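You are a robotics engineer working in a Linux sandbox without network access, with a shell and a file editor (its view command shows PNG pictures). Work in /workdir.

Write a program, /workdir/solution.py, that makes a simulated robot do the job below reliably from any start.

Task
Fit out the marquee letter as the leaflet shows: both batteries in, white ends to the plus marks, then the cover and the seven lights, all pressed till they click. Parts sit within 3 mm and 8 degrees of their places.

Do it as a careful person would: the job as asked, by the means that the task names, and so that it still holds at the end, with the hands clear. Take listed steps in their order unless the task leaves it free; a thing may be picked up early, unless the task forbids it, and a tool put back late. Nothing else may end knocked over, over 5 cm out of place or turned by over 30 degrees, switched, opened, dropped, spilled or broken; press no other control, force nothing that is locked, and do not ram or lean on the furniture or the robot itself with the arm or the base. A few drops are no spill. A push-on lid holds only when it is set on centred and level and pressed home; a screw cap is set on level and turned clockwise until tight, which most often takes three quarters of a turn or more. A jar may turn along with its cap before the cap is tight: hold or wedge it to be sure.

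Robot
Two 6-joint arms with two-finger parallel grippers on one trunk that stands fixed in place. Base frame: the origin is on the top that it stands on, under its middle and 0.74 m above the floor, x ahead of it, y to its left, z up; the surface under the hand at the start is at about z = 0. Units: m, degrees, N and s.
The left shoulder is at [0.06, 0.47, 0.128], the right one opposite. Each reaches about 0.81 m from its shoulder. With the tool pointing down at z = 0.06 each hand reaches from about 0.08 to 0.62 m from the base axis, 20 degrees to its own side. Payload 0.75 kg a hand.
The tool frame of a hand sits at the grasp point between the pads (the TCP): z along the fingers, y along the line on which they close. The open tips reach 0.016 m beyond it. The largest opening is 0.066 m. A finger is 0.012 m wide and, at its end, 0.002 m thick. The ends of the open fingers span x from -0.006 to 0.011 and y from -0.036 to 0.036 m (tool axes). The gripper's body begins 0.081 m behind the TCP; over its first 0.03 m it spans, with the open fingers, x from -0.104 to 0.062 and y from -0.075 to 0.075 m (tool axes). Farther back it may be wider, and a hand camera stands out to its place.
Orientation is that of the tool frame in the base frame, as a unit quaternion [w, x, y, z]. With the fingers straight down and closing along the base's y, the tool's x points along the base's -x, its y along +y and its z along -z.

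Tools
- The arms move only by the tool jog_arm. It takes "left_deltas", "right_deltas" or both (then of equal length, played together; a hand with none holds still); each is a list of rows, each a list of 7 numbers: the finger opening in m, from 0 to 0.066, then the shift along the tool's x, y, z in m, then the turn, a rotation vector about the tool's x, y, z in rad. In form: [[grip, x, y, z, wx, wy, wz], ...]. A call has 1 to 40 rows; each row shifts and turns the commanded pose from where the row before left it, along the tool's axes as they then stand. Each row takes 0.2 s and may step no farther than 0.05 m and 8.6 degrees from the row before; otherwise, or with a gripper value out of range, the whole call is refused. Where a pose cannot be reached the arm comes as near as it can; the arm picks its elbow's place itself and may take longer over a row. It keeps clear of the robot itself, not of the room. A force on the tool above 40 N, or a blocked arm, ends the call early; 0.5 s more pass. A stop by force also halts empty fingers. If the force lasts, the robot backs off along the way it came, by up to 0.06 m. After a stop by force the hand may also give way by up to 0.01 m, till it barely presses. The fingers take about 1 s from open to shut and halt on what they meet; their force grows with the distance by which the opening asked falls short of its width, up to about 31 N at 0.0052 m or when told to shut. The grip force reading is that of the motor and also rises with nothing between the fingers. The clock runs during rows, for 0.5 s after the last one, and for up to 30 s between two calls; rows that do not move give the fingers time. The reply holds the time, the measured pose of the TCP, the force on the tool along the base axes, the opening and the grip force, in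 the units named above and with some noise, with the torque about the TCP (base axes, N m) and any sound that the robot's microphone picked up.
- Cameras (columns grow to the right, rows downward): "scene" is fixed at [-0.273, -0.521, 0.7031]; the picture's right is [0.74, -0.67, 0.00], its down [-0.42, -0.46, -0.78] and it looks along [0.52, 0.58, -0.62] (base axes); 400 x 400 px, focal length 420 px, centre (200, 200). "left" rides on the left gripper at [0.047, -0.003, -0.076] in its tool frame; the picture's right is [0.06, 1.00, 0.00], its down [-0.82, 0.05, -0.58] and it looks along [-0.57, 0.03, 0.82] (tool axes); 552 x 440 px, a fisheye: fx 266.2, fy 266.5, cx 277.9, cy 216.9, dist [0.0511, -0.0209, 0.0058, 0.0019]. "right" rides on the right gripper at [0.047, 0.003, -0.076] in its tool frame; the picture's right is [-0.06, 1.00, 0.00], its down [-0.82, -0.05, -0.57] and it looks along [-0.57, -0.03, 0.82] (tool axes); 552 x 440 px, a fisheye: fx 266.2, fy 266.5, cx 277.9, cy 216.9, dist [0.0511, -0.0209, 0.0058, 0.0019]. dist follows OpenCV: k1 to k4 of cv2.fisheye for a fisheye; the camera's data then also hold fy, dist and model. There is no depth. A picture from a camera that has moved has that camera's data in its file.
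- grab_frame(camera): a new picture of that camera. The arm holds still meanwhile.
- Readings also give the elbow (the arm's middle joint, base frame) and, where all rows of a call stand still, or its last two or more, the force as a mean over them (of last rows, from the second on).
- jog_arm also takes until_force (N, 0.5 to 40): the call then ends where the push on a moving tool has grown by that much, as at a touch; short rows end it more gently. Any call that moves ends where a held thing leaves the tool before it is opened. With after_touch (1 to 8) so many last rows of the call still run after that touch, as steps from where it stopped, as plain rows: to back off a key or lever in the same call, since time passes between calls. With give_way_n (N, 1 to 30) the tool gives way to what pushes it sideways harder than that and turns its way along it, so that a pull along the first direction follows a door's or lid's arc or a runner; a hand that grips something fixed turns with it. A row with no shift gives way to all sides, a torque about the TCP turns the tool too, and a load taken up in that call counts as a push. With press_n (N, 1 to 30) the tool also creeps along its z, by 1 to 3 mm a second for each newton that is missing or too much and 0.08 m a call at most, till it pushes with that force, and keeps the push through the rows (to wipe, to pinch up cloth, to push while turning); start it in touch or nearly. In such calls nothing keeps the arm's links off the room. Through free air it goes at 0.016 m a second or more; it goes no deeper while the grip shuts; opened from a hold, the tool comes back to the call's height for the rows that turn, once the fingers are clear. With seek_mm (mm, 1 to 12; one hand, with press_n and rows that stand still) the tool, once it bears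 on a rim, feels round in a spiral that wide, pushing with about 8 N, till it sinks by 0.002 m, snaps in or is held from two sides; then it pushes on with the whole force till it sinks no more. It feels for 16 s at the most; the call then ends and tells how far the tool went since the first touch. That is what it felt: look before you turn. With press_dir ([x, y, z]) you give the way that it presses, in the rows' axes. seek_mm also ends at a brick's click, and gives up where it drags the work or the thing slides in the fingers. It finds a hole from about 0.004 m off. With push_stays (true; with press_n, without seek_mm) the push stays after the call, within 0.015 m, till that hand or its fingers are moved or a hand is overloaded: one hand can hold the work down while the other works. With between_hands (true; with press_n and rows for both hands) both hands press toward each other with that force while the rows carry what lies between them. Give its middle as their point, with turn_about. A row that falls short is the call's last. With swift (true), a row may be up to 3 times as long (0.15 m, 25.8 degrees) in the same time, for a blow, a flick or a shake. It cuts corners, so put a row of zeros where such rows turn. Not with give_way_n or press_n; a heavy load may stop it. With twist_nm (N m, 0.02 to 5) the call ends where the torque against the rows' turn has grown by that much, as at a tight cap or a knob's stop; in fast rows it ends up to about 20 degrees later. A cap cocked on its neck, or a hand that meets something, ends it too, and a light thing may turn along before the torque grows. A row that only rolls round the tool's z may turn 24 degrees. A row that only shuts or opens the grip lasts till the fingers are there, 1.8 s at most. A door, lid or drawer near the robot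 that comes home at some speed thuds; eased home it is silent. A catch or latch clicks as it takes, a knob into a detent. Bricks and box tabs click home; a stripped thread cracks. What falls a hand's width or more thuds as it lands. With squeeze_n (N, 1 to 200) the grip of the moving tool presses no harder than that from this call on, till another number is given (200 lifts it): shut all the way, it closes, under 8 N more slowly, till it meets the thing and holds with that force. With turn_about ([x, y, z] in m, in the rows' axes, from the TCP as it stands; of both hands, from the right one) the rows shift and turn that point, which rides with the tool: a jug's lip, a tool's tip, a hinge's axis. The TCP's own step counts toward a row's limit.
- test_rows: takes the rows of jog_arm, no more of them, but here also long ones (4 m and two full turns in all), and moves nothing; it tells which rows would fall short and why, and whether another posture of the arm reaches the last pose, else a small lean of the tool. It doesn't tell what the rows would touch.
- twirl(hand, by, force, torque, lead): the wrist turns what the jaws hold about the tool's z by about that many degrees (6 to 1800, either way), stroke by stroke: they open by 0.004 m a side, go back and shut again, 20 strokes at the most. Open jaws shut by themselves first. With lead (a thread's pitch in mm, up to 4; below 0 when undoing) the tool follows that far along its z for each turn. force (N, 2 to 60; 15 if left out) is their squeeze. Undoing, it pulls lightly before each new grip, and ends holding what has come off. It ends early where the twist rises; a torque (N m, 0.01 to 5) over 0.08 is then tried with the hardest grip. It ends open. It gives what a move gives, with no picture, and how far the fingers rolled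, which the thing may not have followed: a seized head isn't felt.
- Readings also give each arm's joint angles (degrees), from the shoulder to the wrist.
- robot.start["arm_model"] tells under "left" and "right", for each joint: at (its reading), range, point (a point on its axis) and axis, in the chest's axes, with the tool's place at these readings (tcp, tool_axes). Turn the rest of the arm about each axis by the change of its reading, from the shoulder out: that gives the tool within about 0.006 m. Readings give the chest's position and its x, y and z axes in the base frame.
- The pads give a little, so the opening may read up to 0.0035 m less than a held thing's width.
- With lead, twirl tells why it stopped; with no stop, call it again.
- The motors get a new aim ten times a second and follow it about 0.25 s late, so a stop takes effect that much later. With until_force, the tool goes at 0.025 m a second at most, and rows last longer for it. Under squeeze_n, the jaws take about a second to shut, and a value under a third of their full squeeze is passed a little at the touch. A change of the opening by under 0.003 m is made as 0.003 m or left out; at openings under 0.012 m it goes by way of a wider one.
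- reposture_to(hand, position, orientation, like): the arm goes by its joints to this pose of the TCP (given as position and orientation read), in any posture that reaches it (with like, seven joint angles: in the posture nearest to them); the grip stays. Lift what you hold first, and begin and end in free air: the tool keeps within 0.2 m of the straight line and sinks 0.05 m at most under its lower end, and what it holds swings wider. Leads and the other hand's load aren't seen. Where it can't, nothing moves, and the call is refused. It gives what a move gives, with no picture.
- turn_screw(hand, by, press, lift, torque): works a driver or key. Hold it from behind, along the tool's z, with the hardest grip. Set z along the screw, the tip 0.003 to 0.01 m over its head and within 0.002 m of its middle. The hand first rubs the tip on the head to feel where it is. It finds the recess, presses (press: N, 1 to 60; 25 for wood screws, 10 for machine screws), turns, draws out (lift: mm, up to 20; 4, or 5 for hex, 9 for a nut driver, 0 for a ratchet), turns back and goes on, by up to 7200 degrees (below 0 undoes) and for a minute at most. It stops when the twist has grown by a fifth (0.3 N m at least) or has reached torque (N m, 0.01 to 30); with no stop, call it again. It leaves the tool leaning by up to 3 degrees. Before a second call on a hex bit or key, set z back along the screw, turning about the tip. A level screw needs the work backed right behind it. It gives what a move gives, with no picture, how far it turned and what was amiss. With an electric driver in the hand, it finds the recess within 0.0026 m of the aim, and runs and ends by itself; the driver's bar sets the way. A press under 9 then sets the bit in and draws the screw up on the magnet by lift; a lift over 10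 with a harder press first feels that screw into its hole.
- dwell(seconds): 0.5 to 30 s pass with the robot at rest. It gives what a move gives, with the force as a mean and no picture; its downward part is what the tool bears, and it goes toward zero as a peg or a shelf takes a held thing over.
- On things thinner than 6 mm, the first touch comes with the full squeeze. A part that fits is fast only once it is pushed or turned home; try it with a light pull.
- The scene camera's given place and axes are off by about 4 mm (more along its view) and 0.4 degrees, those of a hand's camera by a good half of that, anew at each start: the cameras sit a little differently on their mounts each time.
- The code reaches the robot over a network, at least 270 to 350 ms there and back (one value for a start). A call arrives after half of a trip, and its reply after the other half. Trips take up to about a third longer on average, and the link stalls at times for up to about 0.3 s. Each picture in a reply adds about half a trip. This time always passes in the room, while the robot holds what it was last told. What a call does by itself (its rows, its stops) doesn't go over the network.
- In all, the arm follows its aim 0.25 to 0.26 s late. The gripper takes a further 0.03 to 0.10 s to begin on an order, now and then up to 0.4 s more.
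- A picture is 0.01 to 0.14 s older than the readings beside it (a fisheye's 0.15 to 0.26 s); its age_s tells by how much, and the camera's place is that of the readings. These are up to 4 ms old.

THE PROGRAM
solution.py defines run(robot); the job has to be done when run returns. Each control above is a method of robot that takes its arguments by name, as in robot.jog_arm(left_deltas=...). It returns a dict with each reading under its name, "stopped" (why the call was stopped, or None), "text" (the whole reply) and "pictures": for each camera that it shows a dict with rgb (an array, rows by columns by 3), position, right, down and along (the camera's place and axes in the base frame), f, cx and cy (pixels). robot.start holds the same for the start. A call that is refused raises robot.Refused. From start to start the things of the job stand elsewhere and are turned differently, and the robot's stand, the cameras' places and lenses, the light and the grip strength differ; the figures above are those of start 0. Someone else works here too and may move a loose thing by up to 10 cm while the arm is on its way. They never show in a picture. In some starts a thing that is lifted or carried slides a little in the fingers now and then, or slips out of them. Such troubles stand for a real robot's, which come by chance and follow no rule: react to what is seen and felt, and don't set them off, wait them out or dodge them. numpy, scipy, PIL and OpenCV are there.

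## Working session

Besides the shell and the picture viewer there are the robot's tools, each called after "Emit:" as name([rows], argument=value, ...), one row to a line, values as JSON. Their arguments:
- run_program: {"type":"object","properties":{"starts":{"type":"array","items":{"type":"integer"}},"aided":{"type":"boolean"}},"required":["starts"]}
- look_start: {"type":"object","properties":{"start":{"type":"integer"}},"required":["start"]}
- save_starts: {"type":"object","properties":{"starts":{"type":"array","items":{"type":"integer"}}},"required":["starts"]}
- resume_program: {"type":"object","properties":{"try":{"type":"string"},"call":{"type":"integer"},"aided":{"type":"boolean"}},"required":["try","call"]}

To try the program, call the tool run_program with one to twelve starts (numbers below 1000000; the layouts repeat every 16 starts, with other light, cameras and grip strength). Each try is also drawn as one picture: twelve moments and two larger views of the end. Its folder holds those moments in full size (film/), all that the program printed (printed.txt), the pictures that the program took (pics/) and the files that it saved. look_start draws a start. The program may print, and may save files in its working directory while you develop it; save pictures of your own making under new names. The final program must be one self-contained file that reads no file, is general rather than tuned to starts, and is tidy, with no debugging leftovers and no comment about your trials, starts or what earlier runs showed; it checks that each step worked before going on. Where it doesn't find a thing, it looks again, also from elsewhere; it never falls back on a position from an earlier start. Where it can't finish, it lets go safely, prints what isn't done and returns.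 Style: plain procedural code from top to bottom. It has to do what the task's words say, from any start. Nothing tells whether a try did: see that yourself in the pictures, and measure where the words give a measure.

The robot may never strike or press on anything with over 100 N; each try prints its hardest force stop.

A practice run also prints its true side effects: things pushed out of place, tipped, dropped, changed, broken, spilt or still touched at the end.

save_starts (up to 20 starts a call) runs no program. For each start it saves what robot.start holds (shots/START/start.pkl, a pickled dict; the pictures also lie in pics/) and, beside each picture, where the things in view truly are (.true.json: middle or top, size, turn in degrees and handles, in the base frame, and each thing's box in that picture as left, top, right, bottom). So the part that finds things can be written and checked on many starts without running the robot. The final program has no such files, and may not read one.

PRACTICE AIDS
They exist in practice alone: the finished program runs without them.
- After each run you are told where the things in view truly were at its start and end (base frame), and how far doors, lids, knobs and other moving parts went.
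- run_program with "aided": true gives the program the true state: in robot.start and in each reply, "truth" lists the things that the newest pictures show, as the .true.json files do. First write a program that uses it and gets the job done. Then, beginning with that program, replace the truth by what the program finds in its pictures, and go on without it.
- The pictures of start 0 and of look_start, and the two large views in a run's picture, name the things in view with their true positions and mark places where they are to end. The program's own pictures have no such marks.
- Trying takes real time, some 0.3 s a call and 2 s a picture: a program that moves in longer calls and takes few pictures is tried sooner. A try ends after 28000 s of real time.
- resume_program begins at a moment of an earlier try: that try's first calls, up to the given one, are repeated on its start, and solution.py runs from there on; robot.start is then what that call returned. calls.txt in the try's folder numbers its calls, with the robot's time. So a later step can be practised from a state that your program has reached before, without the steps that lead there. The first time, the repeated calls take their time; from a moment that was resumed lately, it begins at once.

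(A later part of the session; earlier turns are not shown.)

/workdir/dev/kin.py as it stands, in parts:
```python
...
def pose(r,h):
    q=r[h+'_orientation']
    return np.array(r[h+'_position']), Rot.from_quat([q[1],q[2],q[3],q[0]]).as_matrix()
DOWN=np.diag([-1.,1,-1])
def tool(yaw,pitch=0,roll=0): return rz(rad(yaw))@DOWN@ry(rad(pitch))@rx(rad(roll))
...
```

```bash
mkdir -p /workdir/src; cd /workdir/src; cat > 10_base.py <<'EOF'
from types import SimpleNamespace

import cv2
import numpy as np
from scipy.ndimage import gaussian_filter1d, map_coordinates
from scipy.spatial.transform import Rotation

rad = np.radians
norm = np.linalg.norm
X, Y, Z = np.eye(3)
HANDS = ("left", "right")
S = SimpleNamespace()


class Trouble(Exception):
    """A step did not work; the caller may try it again."""


# ---------------------------------------------------------------- poses (4 x 4 matrices)

def turn(vector):
    return cv2.Rodrigues(np.asarray(vector, float))[0]


def turn_of(matrix):
    return Rotation.from_matrix(matrix[:3, :3]).as_rotvec()


def pose(position=(0, 0, 0), axes=np.eye(3)):
    result = np.eye(4)
    result[:3, :3], result[:3, 3] = axes, position
    return result


def inverse(frame):
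    return pose(-frame[:3, :3].T @ frame[:3, 3], frame[:3, :3].T)


def place(frame, points):
    return np.asarray(points) @ frame[:3, :3].T + frame[:3, 3]


def shifted(frame, offset):
    return pose(frame[:3, 3] + offset, frame[:3, :3])


def nudged(frame, step):
    """The frame shifted by step[:3] and turned about its own origin by step[3:]."""
    return pose(frame[:3, 3] + step[:3], turn(step[3:]) @ frame[:3, :3])


def difference(goal, frame):
    return np.r_[goal[:3, 3] - frame[:3, 3], turn_of(goal[:3, :3] @ frame[:3, :3].T)]


def unit(vector):
    return vector / (norm(vector, axis=-1, keepdims=True) + 1e-12)


def swing(start, end):
    """The least turn that takes one direction to another."""
    axis = np.cross(start, end)
    return turn(unit(axis) * np.arctan2(norm(axis), start @ end))


def downward(yaw, pitch=0.0, roll=0.0):
    """Tool axes with the fingers down, in degrees; a positive pitch lowers the camera's side."""
    return turn(Z * rad(yaw)) @ np.diag([-1.0, 1.0, -1.0]) @ turn(-Y * rad(pitch)) @ turn(X * rad(roll))


# ---------------------------------------------------------------- the arms' kinematics

UPPER_ARM, FOREARM, HAND_LENGTH, ELBOW_OFFSET = 0.3059, 0.3, 0.1998, rad(11.23)
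JOINT_LOW = rad([-170, -98, 8, -135, 14, -168])
JOINT_HIGH = rad([170, 66, 172, 135, 120, 168])
JOINT_PLAY = rad([0.22, 0.5, 0.25, 0.12, 0.08, 0.22])
CAMERA = np.array([0.047, 0.0, -0.076])


def chain(hand, q):
    """The tool's pose, and a point and a direction for each joint's axis."""
    waist = turn(Z * q[0])
    shoulder = S.shoulder[hand]
    elbow = shoulder + waist @ turn(Y * (q[1] + ELBOW_OFFSET))[:, 2] * UPPER_ARM
    fore = waist @ turn(Y * (q[1] + q[2])) @ turn(Z * q[3])
    wrist = elbow + fore[:, 2] * FOREARM
    axes = fore @ turn(Y * q[4]) @ turn(Z * q[5])
    points = np.array([shoulder, shoulder, elbow, wrist, wrist, wrist])
    directions = np.array([Z, waist[:, 1], waist[:, 1], fore[:, 2], fore[:, 1], axes[:, 2]])
    return pose(wrist + axes[:, 2] * HAND_LENGTH, axes), points, directions


def joints(hand, tool):
    """Joint angles for one tool pose or a stack of them; out of reach, the arm is stretched."""
    wrist = tool[..., :3, 3] - tool[..., :3, 2] * HAND_LENGTH - S.shoulder[hand]
    reach = np.clip(norm(wrist, axis=-1), 0.02, UPPER_ARM + FOREARM - 1e-6)
    waist = np.arctan2(wrist[..., 1], wrist[..., 0])
    lean = np.arctan2(np.hypot(wrist[..., 0], wrist[..., 1]), wrist[..., 2])
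    upper = lean - np.arccos((UPPER_ARM ** 2 + reach ** 2 - FOREARM ** 2) / (2 * UPPER_ARM * reach))
    fore = lean + np.arccos((FOREARM ** 2 + reach ** 2 - UPPER_ARM ** 2) / (2 * FOREARM * reach))
    frame = Rotation.from_euler("ZY", np.stack([waist, fore], -1)).as_matrix()
    m = np.swapaxes(frame, -1, -2) @ tool[..., :3, :3]
    return np.stack([waist, upper - ELBOW_OFFSET, fore - upper + ELBOW_OFFSET,
                     np.arctan2(m[..., 1, 2], m[..., 0, 2]), np.arccos(np.clip(m[..., 2, 2], -1, 1)),
                     np.arctan2(m[..., 2, 1], -m[..., 2, 0])], -1)


def joint_margin(q):
    return np.minimum(q - JOINT_LOW, JOINT_HIGH - q).min(-1)


def read_pose(hand):
    w, x, y, z = S.reply[hand + "_orientation"]
    return pose(S.reply[hand + "_position"], Rotation.from_quat([x, y, z, w]).as_matrix())


# ---------------------------------------------------------------- where the hands truly are
# Each arm has 19 errors: the shift and tilt of its foot, the zero of each joint, the sag of
# shoulder and elbow, and the shift and turn of its camera on the mount.

ARM_SPREAD = np.r_[[0.005] * 3, rad([0.7, 0.7, 1.5, 1.5, 1.5, 3, 3, 3, 0.4, 0.4]), [0.002] * 3, rad([0.25] * 3)]


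def error_axes(hand, reading):
    """Point, direction and share of each turning error of the arm, from its foot outward."""
    _, points, directions = chain(hand, joints(hand, reading))
    levers = norm((reading[:3, 3] - reading[:3, 2] * 0.1 - points[1:3])[:, :2], axis=1) / 0.3 - 1
    foot = S.shoulder[hand]
    return [(3, foot, X, 1), (4, foot, Y, 1), (5, foot, Z, 1),
            (6, points[1], directions[1], 1), (11, points[1], directions[1], levers[0]),
            (7, points[2], directions[2], 1), (12, points[2], directions[2], levers[1]),
            (8, points[3], directions[3], 1), (9, points[4], directions[4], 1), (10, points[5], directions[5], 1)]


def distortion(hand, reading):
    """The rigid motion that takes the hand from where it is read to where it is."""
    errors = S.errors[hand]
    motion = pose(errors[:3])
    for index, point, direction, share in error_axes(hand, reading):
        axes = turn(direction * errors[index] * share)
        motion = motion @ pose(point - axes @ point, axes)
    return motion


def true_pose(hand):
    reading = read_pose(hand)
    return distortion(hand, reading) @ reading


def reading_for(hand, goal):
    reading = goal
    for _ in range(4):
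        reading = inverse(distortion(hand, reading)) @ goal
    return reading


def true_camera(view):
    errors = S.errors[view.hand]
    return distortion(view.hand, view.reading) @ view.read_camera @ pose(errors[13:16], turn(errors[16:]))


def true_tool(view):
    return distortion(view.hand, view.reading) @ view.reading


def calibrate():
    """Fit the letter's pose and both arms' errors to all the sightings of the letter."""
    count = len(ARM_SPREAD)
    spread = np.r_[1.0, 1.0, 1.0, ARM_SPREAD, ARM_SPREAD]
    for _ in range(4):
        normal = np.diag(spread ** -2.0)
        pull = -normal @ np.r_[0, 0, 0, S.errors["left"], S.errors["right"]]
        for view in S.sightings:
            camera = true_camera(view)
            eye, first = camera[:3, 3], 3 + count * HANDS.index(view.hand)
            slopes = np.zeros((6, len(spread)))
            slopes[:2, :2] = -np.eye(2)
            slopes[:, 2] = -np.r_[np.cross(Z, eye - S.letter[:3, 3]), Z]
            slopes[:3, first:first + 3] = np.eye(3)
            for index, point, direction, share in error_axes(view.hand, view.reading):
                slopes[:, first + index] = np.r_[np.cross(direction, eye - point), direction] * share
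            slopes[:3, first + 13:first + 16] = slopes[3:, first + 16:first + 19] = camera[:3, :3]
            miss = difference(S.letter @ view.seen_from, camera)
            weight = view.certainty / (1 + miss @ view.certainty @ miss / max(30.0, 3e4 / len(S.sightings) ** 3))
            normal += slopes.T @ weight @ slopes
            pull += slopes.T @ weight @ miss
        step = np.linalg.solve(normal, pull)
        S.letter = nudged(S.letter, np.r_[step[:2], 0, 0, 0, step[2]])
        S.errors = {"left": S.errors["left"] + step[3:3 + count], "right": S.errors["right"] + step[3 + count:]}


# ---------------------------------------------------------------- moving

def play(hand, path, rest=2, **options):
    """Take the hand through a list of readings, then hold still for some rows."""
    frames = [read_pose(hand)] + list(path)
    steps = [inverse(a) @ b for a, b in zip(frames, frames[1:])] + [np.eye(4)] * rest
    rows = [[float(v) for v in (S.opening[hand], *step[:3, 3], *turn_of(step))] for step in steps]
    before = joints(hand, frames[0])
    for first in range(0, len(rows), 40):
        S.reply = S.robot.jog_arm(**{hand + "_deltas": rows[first:first + 40]}, **options)
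        S.clicks += "click" in S.reply["text"]
        if S.reply["stopped"]:
            break
    lag = S.lag[hand] + joints(hand, frames[-1]) - joints(hand, read_pose(hand))
    moved = joints(hand, read_pose(hand)) - before
    S.lag[hand] = np.where(abs(moved) > rad(0.15), np.sign(moved) * JOINT_PLAY, np.clip(lag, -JOINT_PLAY, JOINT_PLAY))
    return S.reply["stopped"]


def straight(start, end, stride):
    step = difference(end, start)
    count = int(max(norm(step[:3]) / stride, norm(step[3:]) / 0.13)) + 1
    return [nudged(start, step * (i + 1) / count) for i in range(count)]


def against_friction(hand, reading):
    """The reading to ask for, so that the joints' friction lets them come to rest at this one."""
    q = joints(hand, reading)
    wanted = q - joints(hand, read_pose(hand))
    slack = (np.sign(wanted) * JOINT_PLAY - S.lag[hand]) * np.clip(abs(wanted) / rad(0.12) - 0.3, 0, 1)
    return chain(hand, q + slack)[0]


def move(hand, goal, stride=0.025, **options):
    """A straight move of the true tool pose."""
    return play(hand, straight(read_pose(hand), against_friction(hand, reading_for(hand, goal)), stride), **options)


def settle(hand, goal, point=np.zeros(3), across=0.0005, along=0.0015, tries=8):
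    """Correct until a point that rides with the tool is where the goal has it."""
    for _ in range(tries):
        miss = place(goal, point) - place(true_pose(hand), point)
        if norm(miss[:2]) < across and abs(miss[2]) < along:
            return True
        move(hand, goal)
    return False


def set_fingers(hand, opening, **options):
    S.opening[hand] = opening
    play(hand, [], rest=4, **options)
    return S.reply[hand + "_gripper_width"]
EOF
cat > 20_letter.py <<'EOF'


# ---------------------------------------------------------------- pictures

def project(view, camera, points):
    local = (points - camera[:3, 3]) @ camera[:3, :3]
    off_axis = np.hypot(local[..., 0], local[..., 1]) + 1e-12
    angle = np.arctan2(off_axis, local[..., 2])
    radius = angle * np.polyval(view.lens, angle ** 2)
    return local[..., :2] * (radius / off_axis)[..., None] * view.focal + view.centre


def rays(view, camera, pixels):
    flat = (pixels - view.centre) / view.focal
    radius = angle = norm(flat, axis=-1, keepdims=True)
    for _ in range(6):
        angle = radius / np.polyval(view.lens, angle ** 2)
    return np.concatenate([unit(flat) * np.sin(angle), np.cos(angle)], -1) @ camera[:3, :3].T


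def sample(image, pixels, outside=0.0):
    if image.ndim == 3:
        return np.stack([sample(image[..., i], pixels, outside) for i in range(image.shape[2])], -1)
    return map_coordinates(image, [pixels[..., 1], pixels[..., 0]], order=1, cval=outside)


def blind_spots(view):
    """The pixels that show the hand's own fingers, or nothing."""
    rows, columns = np.indices(view.rgb.shape[:2])
    blind = (np.hypot(columns - view.centre[0], rows - view.centre[1]) > 288).astype(np.uint8)
    camera = inverse(true_tool(view)) @ true_camera(view)
    for side in (-1, 1):
        for near, far in zip(FINGER, FINGER[1:]):
            corners = [(x, side * (view.width / 2 + y), z) for z, low, high, thick in (near, far)
                       for x in np.linspace(low, high, 4) for y in np.linspace(0, thick, 4)]
            outline = cv2.convexHull(project(view, camera, np.array(corners)).round().astype(np.int32))
            cv2.fillConvexPoly(blind, outline, 1)
    return cv2.dilate(blind, np.ones((7, 7), np.uint8)).astype(np.float32)


def look(hand):
    picture = S.robot.grab_frame(camera=hand)["pictures"][hand]
    axes = Rotation.from_matrix(np.array([picture["right"], picture["down"], picture["along"]]).T).as_matrix()
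    view = SimpleNamespace(hand=hand, reading=read_pose(hand), read_camera=pose(picture["position"], axes),
                           width=S.reply[hand + "_gripper_width"], rgb=np.asarray(picture["rgb"], np.float32),
                           lens=np.r_[np.asarray(picture["dist"])[::-1], 1.0],
                           focal=np.array([picture["f"], picture["fy"]]), centre=np.array([picture["cx"], picture["cy"]]))
    view.blind = blind_spots(view)
    return view


def find_edges(view, image, pixels, normals, reach, least):
    """Along each normal, the offset in pixels at which the image rises most steeply."""
    offsets = np.arange(-reach - 2, reach + 2.01, 0.5)
    line = pixels[:, None] + normals[:, None] * offsets[:, None]
    rise = 2 * gaussian_filter1d(sample(image, line), 1.5, axis=1, order=1)
    hidden = sample(view.blind, line, 1.0) > 0
    rise[hidden] = 0
    rows, best = np.arange(len(pixels)), np.argmax(rise[:, 4:-4], 1) + 4
    before, peak, after = (rise[rows, best + i] for i in (-1, 0, 1))
    found = (peak > least) & (peak >= before) & (peak >= after)
    found &= ~(hidden[rows, best - 2] | hidden[rows, best + 2] | hidden[:, len(offsets) // 2])
    return offsets[best] + np.clip(0.25 * (before - after) / (before - 2 * peak + after - 1e-9), -0.5, 0.5), found


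def image_normals(view, camera, points, inward, tangents):
    pixels = project(view, camera, points)
    along = unit(project(view, camera, points + tangents * 1e-4) - pixels)
    normals = along[:, ::-1] * [-1, 1]
    side = ((project(view, camera, points + inward * 1e-4) - pixels) * normals).sum(1)
    return pixels, normals * np.sign(side)[:, None]


def redness(rgb):
    return rgb[..., 0] - rgb[..., 1:].mean(-1)


def paleness(rgb):
    return rgb[..., 1:].mean(-1)


# ---------------------------------------------------------------- the letter

# A finger's sections: place along the tool's z, extent along x, thickness.
FINGER = [(0.016, -0.006, 0.006, 0.002), (-0.03, -0.012, 0.013, 0.02), (-0.06, -0.018, 0.018, 0.03),
          (-0.081, -0.018, 0.018, 0.03)]

# In the letter's frame: origin on the table under its middle, x from the battery box to the H's top.
BOARD_TOP, FACE_TOP, SOCKET_TOP, BOX_TOP = 0.011, 0.035, 0.045, 0.0565
FACE = np.array([(-0.049, -0.076), (0.117, -0.076), (0.117, -0.03), (0.056, -0.03), (0.056, 0.03), (0.117, 0.03),
                 (0.117, 0.076), (-0.049, 0.076), (-0.049, 0.03), (0.012, 0.03), (0.012, -0.03), (-0.049, -0.03)])
PLINTH = np.array([(-0.117, -0.092), (-0.049, -0.092), (-0.049, 0.092), (-0.117, 0.092)])
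BOX_X = -0.0822
SOCKETS = [("blue", 0.034, 0.0), ("green", 0.034, 0.053), ("green", 0.034, -0.053), ("yellow", 0.094, 0.053),
           ("yellow", -0.026, 0.053), ("yellow", 0.094, -0.053), ("yellow", -0.026, -0.053)]


def border(corners, height, gap=0.005):
    """Points along a polygon that runs anticlockwise, and the inward direction at each."""
    points, inward = [], []
    for a, b in zip(corners, np.roll(corners, -1, 0)):
        length, along = norm(b - a), unit(b - a)
        for distance in np.linspace(0.003, length - 0.003, max(2, int(length / gap))):
            points.append([*(a + along * distance), height])
            inward.append([-along[1], along[0], 0])
    return np.array(points), np.array(inward)


def letter_edges(eye, fine):
    """The letter's edges that show well from the eye: points, inward directions, and which are red."""
    points, inward = border(FACE, FACE_TOP)
    keep = points[:, 0] > -0.044
    parts = [(points[keep], inward[keep], True)]
    if fine:
        points, inward = border(PLINTH, FACE_TOP)
        keep = (abs(points[:, 1]) > 0.045) & ((unit(eye - points) * inward).sum(1) > 0.05)
        parts.append((points[keep], inward[keep], False))
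        angles = np.arange(12) * np.pi / 6
        outward = np.c_[np.cos(angles), np.sin(angles), 0 * angles]
        for index, (_, x, y) in enumerate(SOCKETS):
            if index not in S.filled:
                parts.append(([x, y, SOCKET_TOP] + outward * 0.0039, outward, False))
    return (np.vstack([part[0] for part in parts]), np.vstack([part[1] for part in parts]),
            np.concatenate([[part[2]] * len(part[0]) for part in parts]).astype(bool))


def sight_letter(view, camera, reaches=(12, 7, 4, 3, 2)):
    """Fit the camera's pose to the letter's edges and keep it as a sighting, if it fits well."""
    red, pale = redness(view.rgb), paleness(view.rgb)
    for reach in reaches:
        points, inward, is_red = letter_edges(place(inverse(S.letter), camera[:3, 3]), reach < 4)
        points, inward = place(S.letter, points), inward @ S.letter[:3, :3].T
        pixels, normals = image_normals(view, camera, points, inward, np.cross(inward, Z))
        offsets, found = np.where(is_red, find_edges(view, red, pixels, normals, reach, 9),
                                  find_edges(view, pale, pixels, normals, reach, 9))
        targets = pixels + normals * offsets[:, None]
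        for iteration in range(4):
            now = project(view, camera, points)
            miss = ((targets - now) * normals).sum(1)
            slopes = np.stack([((project(view, nudged(camera, e * 1e-5), points) - now) * normals).sum(1) / 1e-5
                               for e in np.eye(6)], 1)
            scale = max(0.4, reach / 4 / (1 + iteration))
            weights = found / (scale ** 2 + miss ** 2)
            normal = slopes.T @ (slopes * weights[:, None])
            damping = np.diag(np.r_[[0.002] * 3, [0.05] * 3] ** -2.0) * (10 if reach > 10 else 0.01)
            camera = nudged(camera, np.linalg.solve(normal + damping, slopes.T @ (weights * miss)))
    fits = (found > 0) & (abs(miss) < 0.6)
    visible = sample(view.blind, pixels, 1.0) == 0
    if fits.sum() < 70 or fits.sum() < 0.55 * visible.sum():
        return False
    doubt = np.linalg.inv(normal / 2 + damping) + np.diag(np.r_[[0.0002] * 3, rad([0.04] * 3)] ** 2)
    S.sightings.append(SimpleNamespace(hand=view.hand, reading=view.reading, read_camera=view.read_camera,
                                       seen_from=inverse(S.letter) @ camera, certainty=np.linalg.inv(doubt)))
    calibrate()
    return True


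def from_above(view, image, height, middle, half, cell):
    """The image as a map of a level plane: rows run along x, columns along y. Also where it is seen."""
    steps = np.arange(-half, half, cell)
    x, y = np.meshgrid(middle[0] + steps, middle[1] + steps, indexing="ij")
    pixels = project(view, true_camera(view), np.stack([x, y, np.full_like(x, height)], -1))
    return sample(image, pixels).astype(np.float32), (sample(view.blind, pixels, 1.0) == 0).astype(np.float32)


def spot_letter(view):
    """The letter's rough pose, from the best match of its red face and white plinth."""
    cell, middle, half, size = 0.003, np.array([0.28, 0.0]), 0.45, 101
    rgb, seen = from_above(view, view.rgb, FACE_TOP, middle, half, cell)
    red = (redness(rgb) > 0.5 * rgb[..., 0] + 8) * seen
    white = (paleness(rgb) > np.percentile(paleness(rgb)[seen > 0], 70)) * seen
    best = (0.0, None)
    for yaw in rad(np.arange(0, 360, 4)):
        face, plinth = np.zeros((2, size, size), np.float32)
        for canvas, outline in ((face, FACE), (plinth, PLINTH)):
            corners = (outline @ turn(Z * yaw)[:2, :2].T / cell + size // 2).round().astype(np.int32)
            cv2.fillPoly(canvas, [corners[:, ::-1].copy()], 1.0)
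        score = cv2.filter2D(red, -1, 2 * face - cv2.dilate(face, np.ones((11, 11)))) / face.sum()
        score += 0.3 * cv2.filter2D(white, -1, plinth) / plinth.sum()
        where = np.unravel_index(score.argmax(), score.shape)
        if score[where] > best[0]:
            best = (score[where], pose([*(middle - half + np.array(where) * cell), 0], turn(Z * yaw)))
    return best[1] if best[0] > 0.6 else None
EOF
cat > /workdir/dev/harness.py <<'EOF'
"""Development harness: logs every call, or replays a log."""
import pickle, glob, time, sys, builtins, os, gzip
import numpy as np
def load(extra='', files=None):
    src=''.join(open(f).read() for f in (files or sorted(glob.glob('/workdir/src/[0-9]*.py'))))+'\n'+extra
    open('prog_src.py','w').write(src)
    ns={'__name__':'prog'}; exec(compile(src,os.path.abspath('prog_src.py'),'exec'),ns); return ns
class Logger:
    def __init__(s,robot):
        s._r=robot; s.start=robot.start; s.Refused=robot.Refused; s._f=open('log.pkl','wb'); s.n=0; s.truth=robot.start.get('truth'); s._w(('start',{},robot.start))
    def _w(s,e): pickle.dump(e,s._f); s._f.flush()
    def __getattr__(s,name):
        def call(**kw):
            r=getattr(s._r,name)(**kw); s.n+=1; s._w((name,kw,r))
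            if r.get('truth'): s.truth=r['truth']
            return r
        return call
def entries(run):
    f=open(glob.glob(f'/workdir/runs/{run}/log.pkl')[0],'rb'); out=[]
    while True:
        try: out.append(pickle.load(f))
        except EOFError: return out
class End(Exception): pass
class Replay:
    class Refused(Exception): pass
    def __init__(s,run): s.e=entries(run); s.start=s.e[0][2]; s.n=0; s.truth=s.start.get('truth')
    def __getattr__(s,name):
        def call(**kw):
            s.n+=1
            if s.n>=len(s.e) or s.e[s.n][0]!=name: raise End(f'call {s.n}: {name}')
            r=s.e[s.n][2]
            if r.get('truth'): s.truth=r['truth']
            return r
        return call
EOF
cat > /workdir/dev/x1.py <<'EOF'
def begin(robot):
    S.robot, S.reply, S.clicks, S.sightings, S.filled = robot, robot.start, 0, [], set()
    chest = pose(robot.start["chest position"], np.array(robot.start["chest axes"]).T)
    S.shoulder = {h: place(chest, robot.start["arm_model"][h]["point"][1]) for h in HANDS}
    S.errors = {h: np.zeros(len(ARM_SPREAD)) for h in HANDS}
    S.lag = {h: np.zeros(6) for h in HANDS}
    S.opening = {h: 0.066 for h in HANDS}
def sweep(hand, goal):
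    q0, q1 = joints(hand, read_pose(hand)), joints(hand, reading_for(hand, goal))
    n=1
    while True:
        P=[chain(hand,q0+(q1-q0)*i/n)[0] for i in range(n+1)]
        if all(norm(d[:3])<0.035 and norm(d[3:])<0.135 for d in (difference(a,b) for a,b in zip(P,P[1:]))): break
        n+=1
    return play(hand,P[1:],rest=3)
def viewpose(target, axes, dist):
    return pose(target - axes @ (CAMERA + unit(np.array([-0.4,0,0.92]))*dist), axes)
def calib(hand):
    sg = 1 if hand=='right' else -1
    sweep(hand, pose([0.26,-0.08*sg,0.24], downward(sg*30,-20)))
    v=look(hand); L=spot_letter(v); print(hand,L[:3,3],np.degrees(turn_of(L)))
    if not S.sightings: S.letter=L
    print(sight_letter(v, S.letter@inverse(L)@true_camera(v),(20,12,7,4,3,2)))
    for yaw,pitch,roll,d in [(0,-25,0,.22),(70,25,0,.26),(80,-30,10,.2),(150,-20,0,.22),(170,10,-15,.25),(50,0,20,.25),(-50,-25,0,.24)]:
        T=viewpose(place(S.letter,[0,0,.035]),downward(sg*yaw,pitch,sg*roll),d)
        if joint_margin(joints(hand,T))<0: print('skip',yaw); continue
        sweep(hand,T); v=look(hand); c=true_camera(v); ok=sight_letter(v,c,(20,12,7,4,3,2))
        dd=difference(S.letter@S.sightings[-1].seen_from,c); print(ok,dd[:3]*1000,np.degrees(dd[3:]))
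    print(S.letter[:3,3],S.errors[hand][:3]*1000,np.degrees(S.errors[hand][3:13]),S.errors[hand][13:16]*1000,np.degrees(S.errors[hand][16:]))
def run(robot):
    np.set_printoptions(precision=2,suppress=True,linewidth=200)
    begin(robot); S.views=[]
    sweep('left',pose([0.25,0.4,0.25],downward(0)))
    def around(hand,tag,c,lst):
        for yaw,pitch,d in lst:
            T=viewpose(np.array(c),downward(yaw,pitch),d)
            if joint_margin(joints(hand,T))<0: print('skip',yaw); continue
            sweep(hand,T); v=look(hand); v.tag=tag; S.views.append(v)
    calib('right')
    around('right','stand',[0.279,-0.167,0.032],[(90,30,.16),(30,30,.16),(140,10,.15)])
    around('right','lie',[0.345,-0.12,0.02],[(0,-30,.13),(70,-30,.13),(70,20,.16),(140,-20,.13),(-40,-20,.14),(30,10,.15)])
    rng=np.random.default_rng(0)
    for i in range(8):
        T=pose([0.3,-0.05,0.11]+rng.normal(0,.03,3)*[1,1,.2],downward(rng.uniform(30,90),rng.uniform(0,40)))
        sweep('right',shifted(T,Z*0.03)); o=[]
        for k in range(6):
            move('right',T); o.append((T[:3,3]-true_pose('right')[:3,3])*1000)
        print('settle',*[np.round(a,1) for a in o])
    for w in (0.066,0.04,0.02,0):
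        set_fingers('right',w); v=look('right'); v.tag='fingers'; S.views.append(v)
    sweep('right',pose([0.25,-0.4,0.25],downward(0)))
    calib('left')
    around('left','bat',[0.247,0.244,0.018],[(0,-30,.13),(-70,-30,.13),(-70,20,.16),(-140,-20,.13)])
    around('left','cover',[0.332,0.213,0.021],[(0,-30,.14),(-60,-30,.14),(-30,25,.17),(-120,20,.17),(-140,-20,.14)])
    around('left','box',[0.21,0.0,0.05],[(0,-30,.14),(-90,-30,.14),(-90,10,.15),(-180,-20,.14),(0,0,.15)])
    for v in S.views: v.camera=true_camera(v); v.tool=true_tool(v)
    import pickle; pickle.dump((S.views,S.letter),open('views.pkl','wb'))
EOF
cat > /workdir/dev/use.sh <<'EOF'
#!/bin/bash
# make solution.py a logging wrapper round src/*.py plus an optional extra file
cat > /workdir/solution.py <<EOT
import sys; sys.path.insert(0,'/workdir/dev')
import harness
def run(robot):
    out=open('out.txt','w',buffering=1); sys.stdout=out
    ns=harness.load(''.join(open('/workdir/dev/'+f).read() for f in '$*'.split()))
    ns['run'](harness.Logger(robot))
EOT
EOF
chmod +x /workdir/dev/use.sh; /workdir/dev/use.sh x1.py
```

```text
(no output)
```

Emit:
run_program(starts=[0])

```text
start 0: the program ran to its end; ended at 254 s after 130 calls; force stops 0; side effects: none; picture: runs/007_start0/film.png
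truly, at the start (base frame, m): purple battery middle [0.223, 0.185, 0.022], turned -90.0 degrees; purple battery middle [0.247, 0.244, 0.018], turned 170.0 degrees; battery cover middle [0.332, 0.213, 0.021], turned 61.0 degrees; yellow globe light middle [0.169, -0.155, 0.02], turned 167.0 degrees; yellow globe light middle [0.345, -0.12, 0.02], turned 72.0 degrees; yellow globe light middle [0.14, -0.206, 0.009], turned 127.0 degrees; yellow globe light middle [0.138, -0.28, 0.009], turned -144.0 degrees; green globe light middle [0.321, -0.223, 0.02], turned -3.0 degrees; green globe light middle [0.344, -0.291, 0.02], turned -33.0 degrees; blue globe light middle [0.279, -0.167, 0.032], turned -90.0 degrees; red marquee letter middle [0.292, 0.0, 0.034], turned -90.0 degrees; marquee work board middle [0.293, 0.0, 0.012], turned -90.0 degrees; marquee leaflet middle [0.555, 0.008, 0.133], turned -89.0 degrees
truly, at the end (base frame, m): purple battery middle [0.223, 0.185, 0.022], turned -90.0 degrees; purple battery middle [0.247, 0.244, 0.018], turned 170.0 degrees; battery cover middle [0.332, 0.213, 0.021], turned 61.0 degrees; yellow globe light middle [0.169, -0.155, 0.02], turned 167.0 degrees; yellow globe light middle [0.345, -0.12, 0.02], turned 72.0 degrees; yellow globe light middle [0.14, -0.206, 0.009], turned 127.0 degrees; yellow globe light middle [0.138, -0.28, 0.009], turned -144.0 degrees; green globe light middle [0.321, -0.223, 0.02], turned -3.0 degrees; green globe light middle [0.344, -0.291, 0.02], turned -33.0 degrees; blue globe light middle [0.279, -0.167, 0.032], turned -90.0 degrees; red marquee letter middle [0.292, 0.0, 0.034], turned -90.0 degrees; marquee work board middle [0.293, 0.0, 0.012], turned -90.0 degrees; marquee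 leaflet middle [0.562, 0.009, 0.133], turned -88.0 degrees
```

```bash
cd /workdir; cat runs/007*/out.txt
```

```text
right [0.29 0.01 0.  ] [0. 0. 0.]
True
skip 0
True [-1.53  2.74  1.46] [ 1.2   1.44 -2.46]
skip 80
True [1.66 0.75 0.27] [-0.    0.28  0.06]
skip 170
True [ 0.34 -0.99  0.25] [-0.09 -0.01  0.1 ]
True [0.68 0.02 0.06] [ 0.08  0.19 -0.14]
[0.28 0.   0.  ] [ 0.    0.   -0.11] [ 0.54  0.66  0.   -0.19  0.09  0.73  1.52  2.45  0.12 -0.05] [-0.44  1.67 -0.61] [-0.21 -0.07 -0.02]
settle [-1.7  0.2 -2.2] [-0.8  1.1  0.6] [-0.5  0.3  0.9] [-0.9  1.1  1. ] [-0.5  0.8  1. ] [0.2 0.5 0.9]
settle [-1.8 -2.6  1.9] [-1.   0.4  2.8] [0.6 1.3 2.5] [-0.  -0.1 -0.3] [-0.1  0.4 -0.4] [ 1.9 -0.7 -0.9]
settle [ 0.1 -1.2 -2.1] [ 1.1 -1.1  0.6] [1.4 0.1 1.3] [0.2 1.8 1.5] [-2.3  0.7 -0.8] [-0.2 -0.7 -0.6]
settle [-0.6 -1.3 -3.8] [-0.8 -0.1  0.5] [-1.1  0.1  0.9] [-1.   0.2  0.6] [-0.4  0.4 -0.7] [ 0.8  0.3 -0.3]
settle [-1.2 -3.1 -3.4] [1.  0.2 3.6] [0.1 2.4 1.2] [-0.7  0.5 -1.2] [ 1.9 -1.5 -1.2] [-0.9  1.1  0. ]
settle [ 0.8  0.9 -2.4] [1.7 0.8 2.3] [-0.   0.6  1.1] [0.1 0.  0.4] [-0.7 -0.6 -0.5] [-1.7 -0.1 -0.2]
settle [-0.7 -2.  -3.7] [ 0.8 -0.3  0.1] [ 1.5 -0.2  1.2] [ 0.8 -0.8  0.7] [0.2 1.5 1.3] [-0.5  0.1  0.3]
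settle [-3.8 -1.9 -2.6] [ 0.9 -0.3  0.8] [1.7 0.3 1.5] [ 1.1 -0.6  0.2] [1.2 0.9 0.2] [0.8 1.1 0.2]
left [0.27 0.   0.  ] [0. 0. 0.]
True
skip 0
True [0.77 1.   0.49] [ 0.21 -0.27 -0.69]
skip 80
True [-0.51 -4.21 -0.44] [ 0.16  0.21 -0.26]
skip 170
True [-1.6   0.64 -0.99] [-0.16 -0.18 -0.02]
True [ 0.19  0.15 -0.44] [-0.08  0.33  0.05]
[0.29 0.   0.  ] [-1.42 -1.31  2.65] [ 0.01 -0.05 -1.38  0.48  0.64  4.37 -1.99 -0.51 -0.03  0.2 ] [1.49 1.7  0.07] [-0.14 -0.07 -0.08]
skip -90
```

```bash
cd /workdir/dev; cat > off.py <<'EOF'
import sys,os; sys.path.insert(0,'/workdir/dev')
import harness, pickle, cv2, numpy as np
os.chdir('/tmp'); globals().update({k:v for k,v in harness.load().items() if not k.startswith('__')})
np.set_printoptions(precision=2,suppress=True,linewidth=200)
def save(n,im): cv2.imwrite('/workdir/v/'+n+'.png',np.clip(im,0,255).astype(np.uint8)[...,::-1])
def grid(ims,cols):
    ims=list(ims)
    while len(ims)%cols: ims.append(np.zeros_like(ims[0]))
    return np.vstack([np.hstack(ims[i:i+cols]) for i in range(0,len(ims),cols)])
def virt(v,cam,c,half,n=400,up=Z,pts=()):
    """a virtual pinhole view centred on c"""
    z=unit(c-cam[:3,3]); x=unit(np.cross(z,up)); y=np.cross(z,x); s=np.linspace(-half,half,n)
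    P=c+s[None,:,None]*x+s[:,None,None]*y; uv=project(v,cam,P).astype(np.float32)
    im=np.ascontiguousarray(cv2.remap(v.rgb,uv[...,0],uv[...,1],cv2.INTER_CUBIC))
    for Q,col in pts:
        d=np.asarray(Q)-cam[:3,3]; d=d/(d@z)[:,None]*norm(c-cam[:3,3])+cam[:3,3]-c
        for a,b in zip(d@x,d@y): cv2.circle(im,(int(round((a/half+1)*(n-1)/2)),int(round((b/half+1)*(n-1)/2))),1,col,-1)
    return im
EOF
python3 - <<'EOF'
import sys; sys.path.insert(0,'/workdir/dev')
from off import *
V,L=pickle.load(open('/workdir/runs/007_start0/views.pkl','rb')); print(L[:3,3]*1000)
off=L[:3,3]-[.292,0,0]
C=dict(stand=[0.279,-0.167,0.032],lie=[0.345,-0.12,0.02],bat=[0.247,0.244,0.018],cover=[0.332,0.213,0.021],box=[.21,0,.05])
H=dict(stand=.03,lie=.03,bat=.035,cover=.055,box=.05)
save('a',grid([virt(v,v.camera,C[v.tag]+off,H[v.tag],360) for v in V if v.tag in ('stand','lie','bat')],5))
save('b',grid([np.clip(virt(v,v.camera,C[v.tag]+off,H[v.tag],400),0,255)**.6*11 for v in V if v.tag in ('cover','box')],4))
EOF
```

```text
[291.93   1.22   0.  ]
```

View /workdir/v/a.png

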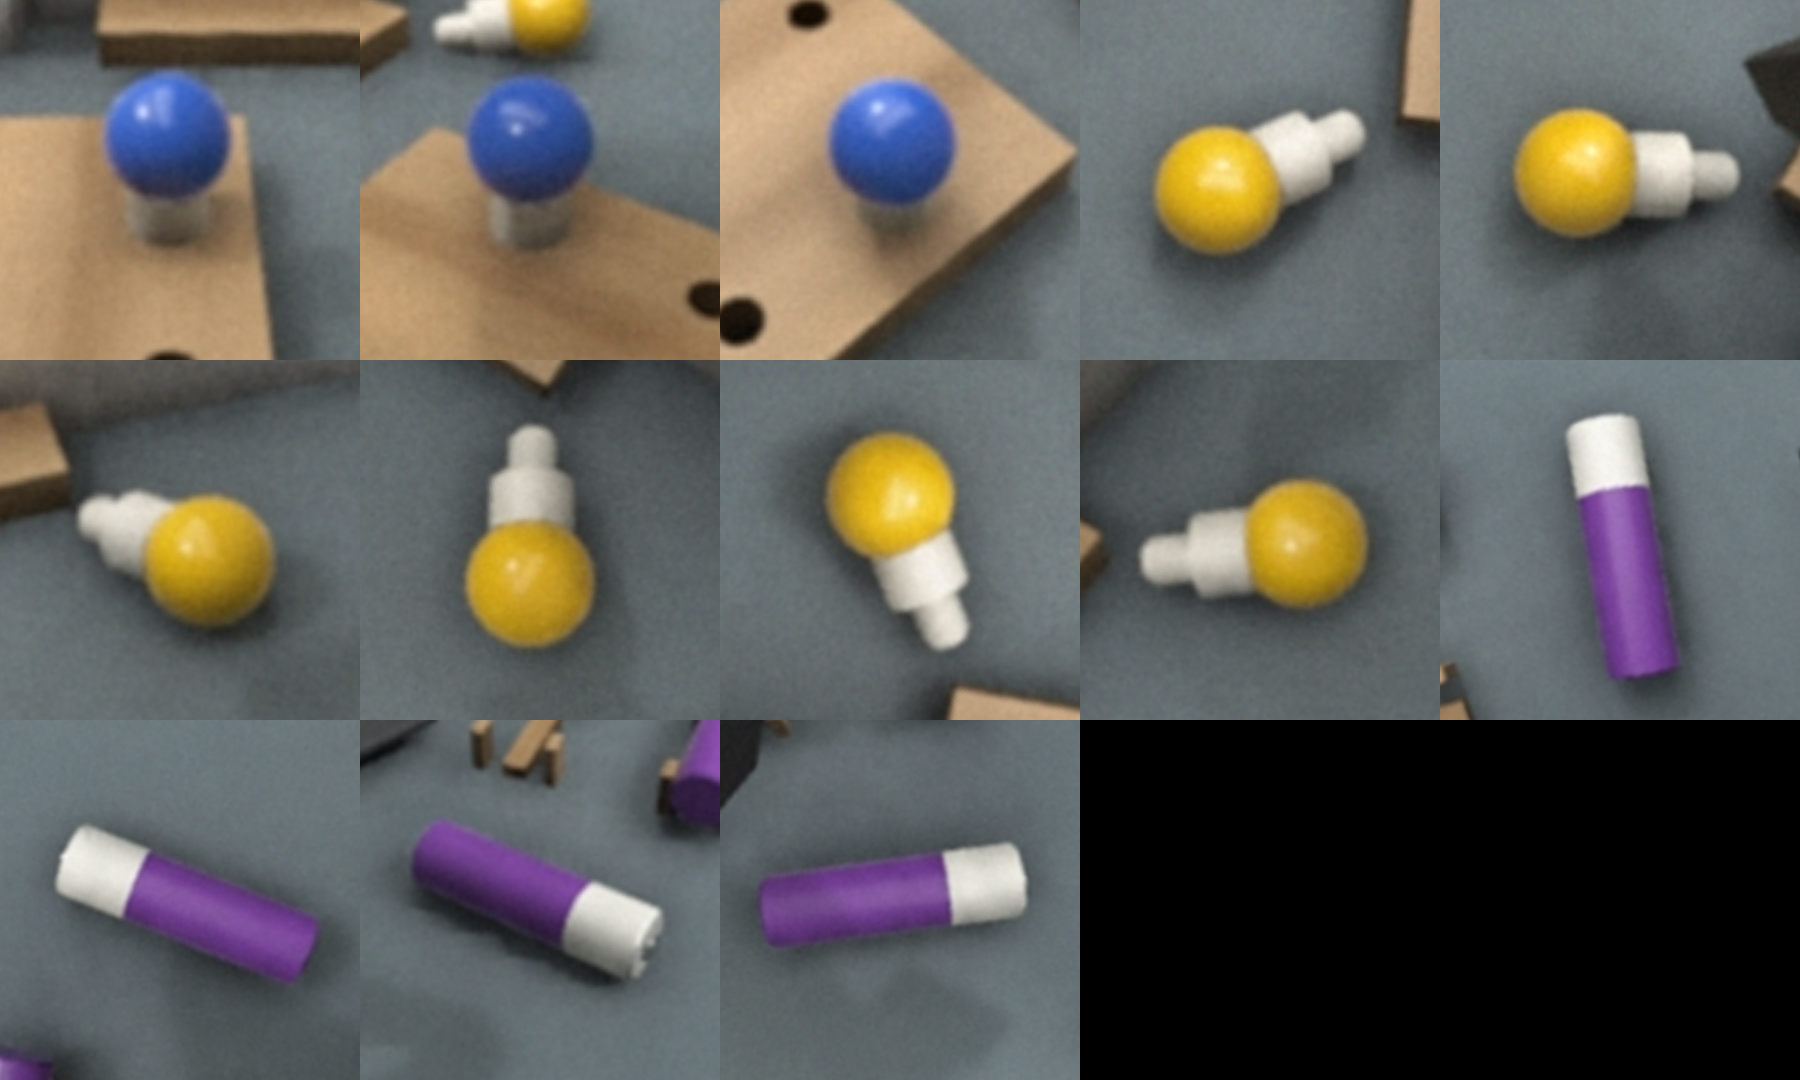

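View /workdir/v/b.png

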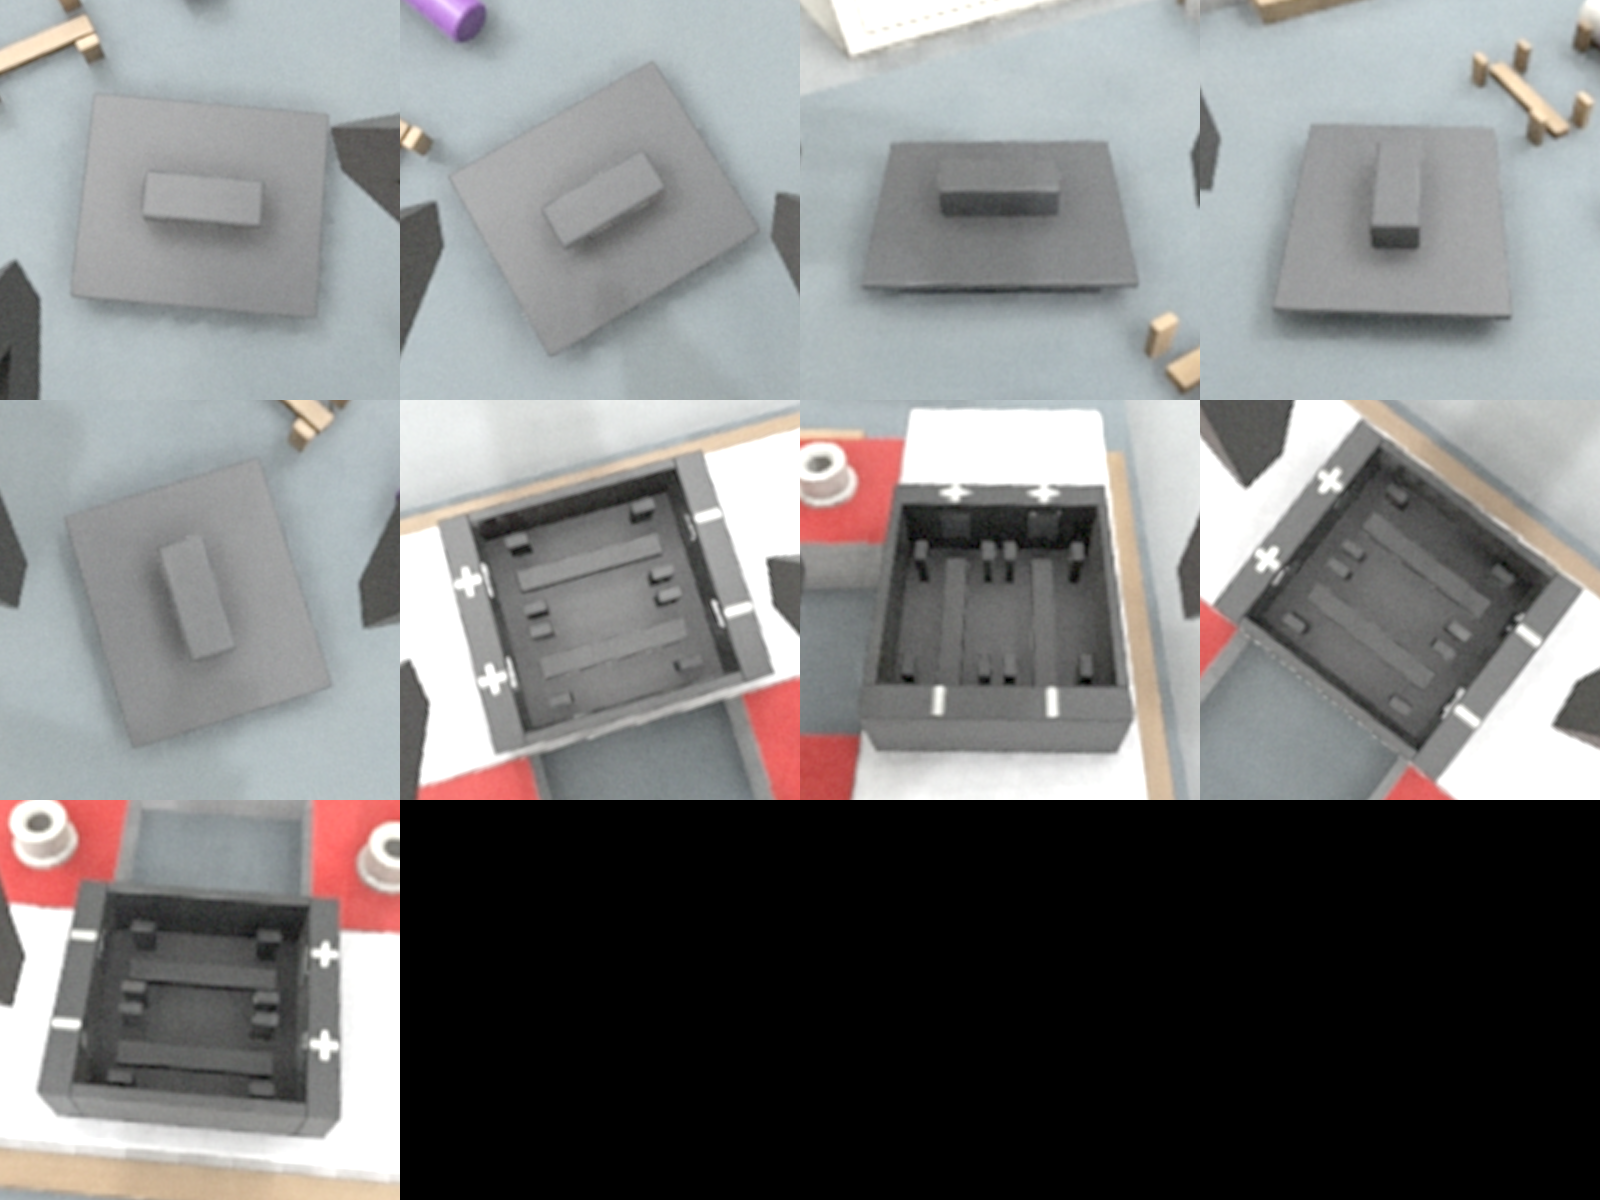

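```bash
cd /workdir/dev; sed -n '1,/^def run/p' x1.py | head -n -1 > x0.py; cat > x2.py <<'EOF'
def run(robot):
    np.set_printoptions(precision=2,suppress=True,linewidth=200)
    begin(robot); h='right'
    sweep('left',pose([0.25,0.4,0.25],downward(0)))
    T=pose([0.28,-0.05,0.16],downward(56,0)); sweep(h,T)
    def series(name,row,n,count=12,rest=2,**kw):
        Q=[];P=[];t=S.reply['t']
        for i in range(count):
            S.reply=robot.jog_arm(right_deltas=[[0.066,*row]]*n+[[0.066,0,0,0,0,0,0]]*rest,**kw); Q.append(joints(h,read_pose(h))); P.append(read_pose(h))
        d=np.array([(inverse(a)@b)[:3,3] for a,b in zip(P,P[1:])])*1000
        print(name,'dt',round((S.reply['t']-t)/count,1),'dq sd',np.degrees(np.diff(Q,axis=0)).std(0),'step',d.mean(0),d.std(0)); print('    x',d[:,0],'\n    z',d[:,2])
    series('tiny',[0,0,0.00002,0,0,0],1)
    series('0.5z',[0,0,0.0005,0,0,0],1)
    series('0.5z long rest',[0,0,0.0005,0,0,0],1,rest=10)
    series('10x0.1z',[0,0,0.0001,0,0,0],10)
    series('2z',[0,0,0.002,0,0,0],1)
    series('1z until',[0,0,0.001,0,0,0],1,until_force=30)
    series('0.5x',[0.0005,0,0,0,0,0],1)
    series('0.5y',[0,0.0005,0,0,0,0],1)
    series('roll',[0,0,0,0,0,0.005],1)
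EOF
./use.sh x0.py x2.py
python3 - <<'EOF'
import sys; sys.path.insert(0,'/workdir/dev')
from off import *
V,L=pickle.load(open('/workdir/runs/007_start0/views.pkl','rb'))
out=[]
for v in [v for v in V if v.tag=='fingers'][::2]+[v for v in V if v.tag=='box'][-2:]:
    im=cv2.resize(np.clip(v.rgb,0,255)**.6*10,None,fx=1.7,fy=1.7); cam=inverse(v.tool)@v.camera
    for s in(-1,1):
        for z,lo,hi,t in FINGER:
            for x in (lo,hi):
                for y in (0,t):
                    u=(project(v,cam,np.array([x,s*(v.width/2+y),z]))+.5)*1.7; cv2.circle(im,tuple(u.astype(int)),2,(255,0,0) if y else (0,255,0),-1)
    b=cv2.resize(v.blind,None,fx=1.7,fy=1.7); im[(b>.1)&(b<.9)]=(255,255,0)
    out.append(im[150:])
save('a',grid(out,2))
EOF
```

```text
(no output)
```

Emit:
run_program(starts=[0])

```text
start 0: the program ran to its end; ended at 205 s after 110 calls; force stops 0; side effects: none; picture: runs/008_start0/film.png
truly, at the start (base frame, m): purple battery middle [0.223, 0.185, 0.022], turned -90.0 degrees; purple battery middle [0.247, 0.244, 0.018], turned 170.0 degrees; battery cover middle [0.332, 0.213, 0.021], turned 61.0 degrees; yellow globe light middle [0.169, -0.155, 0.02], turned 167.0 degrees; yellow globe light middle [0.345, -0.12, 0.02], turned 72.0 degrees; yellow globe light middle [0.14, -0.206, 0.009], turned 127.0 degrees; yellow globe light middle [0.138, -0.28, 0.009], turned -144.0 degrees; green globe light middle [0.321, -0.223, 0.02], turned -3.0 degrees; green globe light middle [0.344, -0.291, 0.02], turned -33.0 degrees; blue globe light middle [0.279, -0.167, 0.032], turned -90.0 degrees; red marquee letter middle [0.292, 0.0, 0.034], turned -90.0 degrees; marquee work board middle [0.293, 0.0, 0.012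], turned -90.0 degrees; marquee leaflet middle [0.555, 0.008, 0.133], turned -89.0 degrees
truly, at the end (base frame, m): purple battery middle [0.223, 0.185, 0.022], turned -90.0 degrees; purple battery middle [0.247, 0.244, 0.018], turned 170.0 degrees; battery cover middle [0.332, 0.213, 0.021], turned 61.0 degrees; yellow globe light middle [0.169, -0.155, 0.02], turned 167.0 degrees; yellow globe light middle [0.345, -0.12, 0.02], turned 72.0 degrees; yellow globe light middle [0.14, -0.206, 0.009], turned 127.0 degrees; yellow globe light middle [0.138, -0.28, 0.009], turned -144.0 degrees; green globe light middle [0.321, -0.223, 0.02], turned -3.0 degrees; green globe light middle [0.344, -0.291, 0.02], turned -33.0 degrees; blue globe light middle [0.279, -0.167, 0.032], turned -90.0 degrees; red marquee letter middle [0.292, 0.0, 0.034], turned -90.0 degrees; marquee work board middle [0.293, 0.0, 0.012], turned -90.0 degrees; marquee leaflet middle [0.555, 0.008, 0.133], turned -89.0 degrees
```

```bash
cd /workdir; cat runs/008*/out.txt
```

```text
tiny dt 1.4 dq sd [0.01 0.04 0.06 0.03 0.07 0.04] step [-0.06  0.14 -0.01] [0.06 0.07 0.05]
    x [-0.11 -0.05 -0.03 -0.08 -0.03 -0.08 -0.03 -0.19  0.06 -0.03 -0.08] 
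    z [-0.1 -0.  -0.  -0.  -0.  -0.  -0.  -0.1 -0.   0.1 -0. ]
0.5z dt 1.5 dq sd [0.04 0.05 0.13 0.08 0.15 0.05] step [-0.07  0.05  0.34] [0.27 0.1  0.35]
    x [ 0.06 -0.08 -0.7  -0.36  0.31  0.14  0.14 -0.14 -0.22  0.14 -0.11] 
    z [-0.  -0.   0.1  0.2  1.1  0.2  0.2  1.   0.3  0.2  0.4]
0.5z long rest dt 3.1 dq sd [0.01 0.03 0.05 0.03 0.07 0.06] step [-0.08  0.05  0.49] [0.13 0.05 0.17]
    x [ 0.   -0.02  0.06 -0.08  0.   -0.3   0.    0.    0.   -0.16 -0.36] 
    z [0.4 0.4 0.4 0.5 0.2 0.5 0.6 0.4 0.6 0.5 0.9]
10x0.1z dt 3.3 dq sd [0.02 0.04 0.17 0.05 0.18 0.06] step [0.02 0.04 0.96] [0.41 0.16 0.71]
    x [ 0.68  0.06  0.08 -0.72  0.7   0.22 -0.33 -0.22 -0.16 -0.27  0.23] 
    z [2.4 0.4 0.2 0.7 2.2 0.4 1.  0.9 0.5 1.4 0.5]
2z dt 1.4 dq sd [0.02 0.07 0.15 0.02 0.14 0.02] step [-0.01 -0.02  1.75] [0.4 0.1 0.5]
    x [-0.13  0.01 -0.47 -0.35  0.95 -0.23  0.36 -0.18 -0.16 -0.29  0.39] 
    z [1.4  1.7  1.   1.2  2.39 1.6  2.4  1.4  2.4  1.4  2.29]
1z until dt 1.5 dq sd [0.02 0.07 0.09 0.04 0.14 0.03] step [-0.05 -0.02  1.02] [0.26 0.1  0.48]
    x [-0.03  0.   -0.49 -0.04  0.15  0.2   0.13  0.09 -0.07  0.15 -0.64] 
    z [2.1 0.5 0.7 1.1 0.9 1.  1.3 0.4 1.2 1.5 0.5]
0.5x dt 1.5 dq sd [0.03 0.04 0.11 0.06 0.08 0.04] step [ 0.45 -0.03  0.63] [0.26 0.09 0.52]
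    x [0.14 0.44 0.45 0.28 0.81 0.22 0.83 0.14 0.6  0.22 0.83] 
    z [0.2 0.4 0.5 0.4 1.7 0.2 1.  0.1 1.4 0.1 0.9]
0.5y dt 1.4 dq sd [0.04 0.03 0.05 0.03 0.06 0.09] step [ 0.09  0.26 -0.06] [0.09 0.31 0.1 ]
    x [ 0.14  0.08  0.06  0.11  0.    0.2  -0.11  0.11  0.09  0.23  0.06] 
    z [ 0.    0.   -0.1  -0.   -0.3  -0.1  -0.   -0.    0.1  -0.11 -0.1 ]
roll dt 1.5 dq sd [0.03 0.05 0.09 0.06 0.21 0.23] step [ 0.06  0.11 -0.1 ] [0.4  0.07 0.1 ]
    x [ 0.47  0.14 -1.11  0.14  0.42  0.26  0.06  0.06  0.14 -0.1   0.18] 
    z [-0.2  -0.1  -0.01  0.   -0.1  -0.3  -0.1  -0.1  -0.2  -0.1   0.1 ]
```

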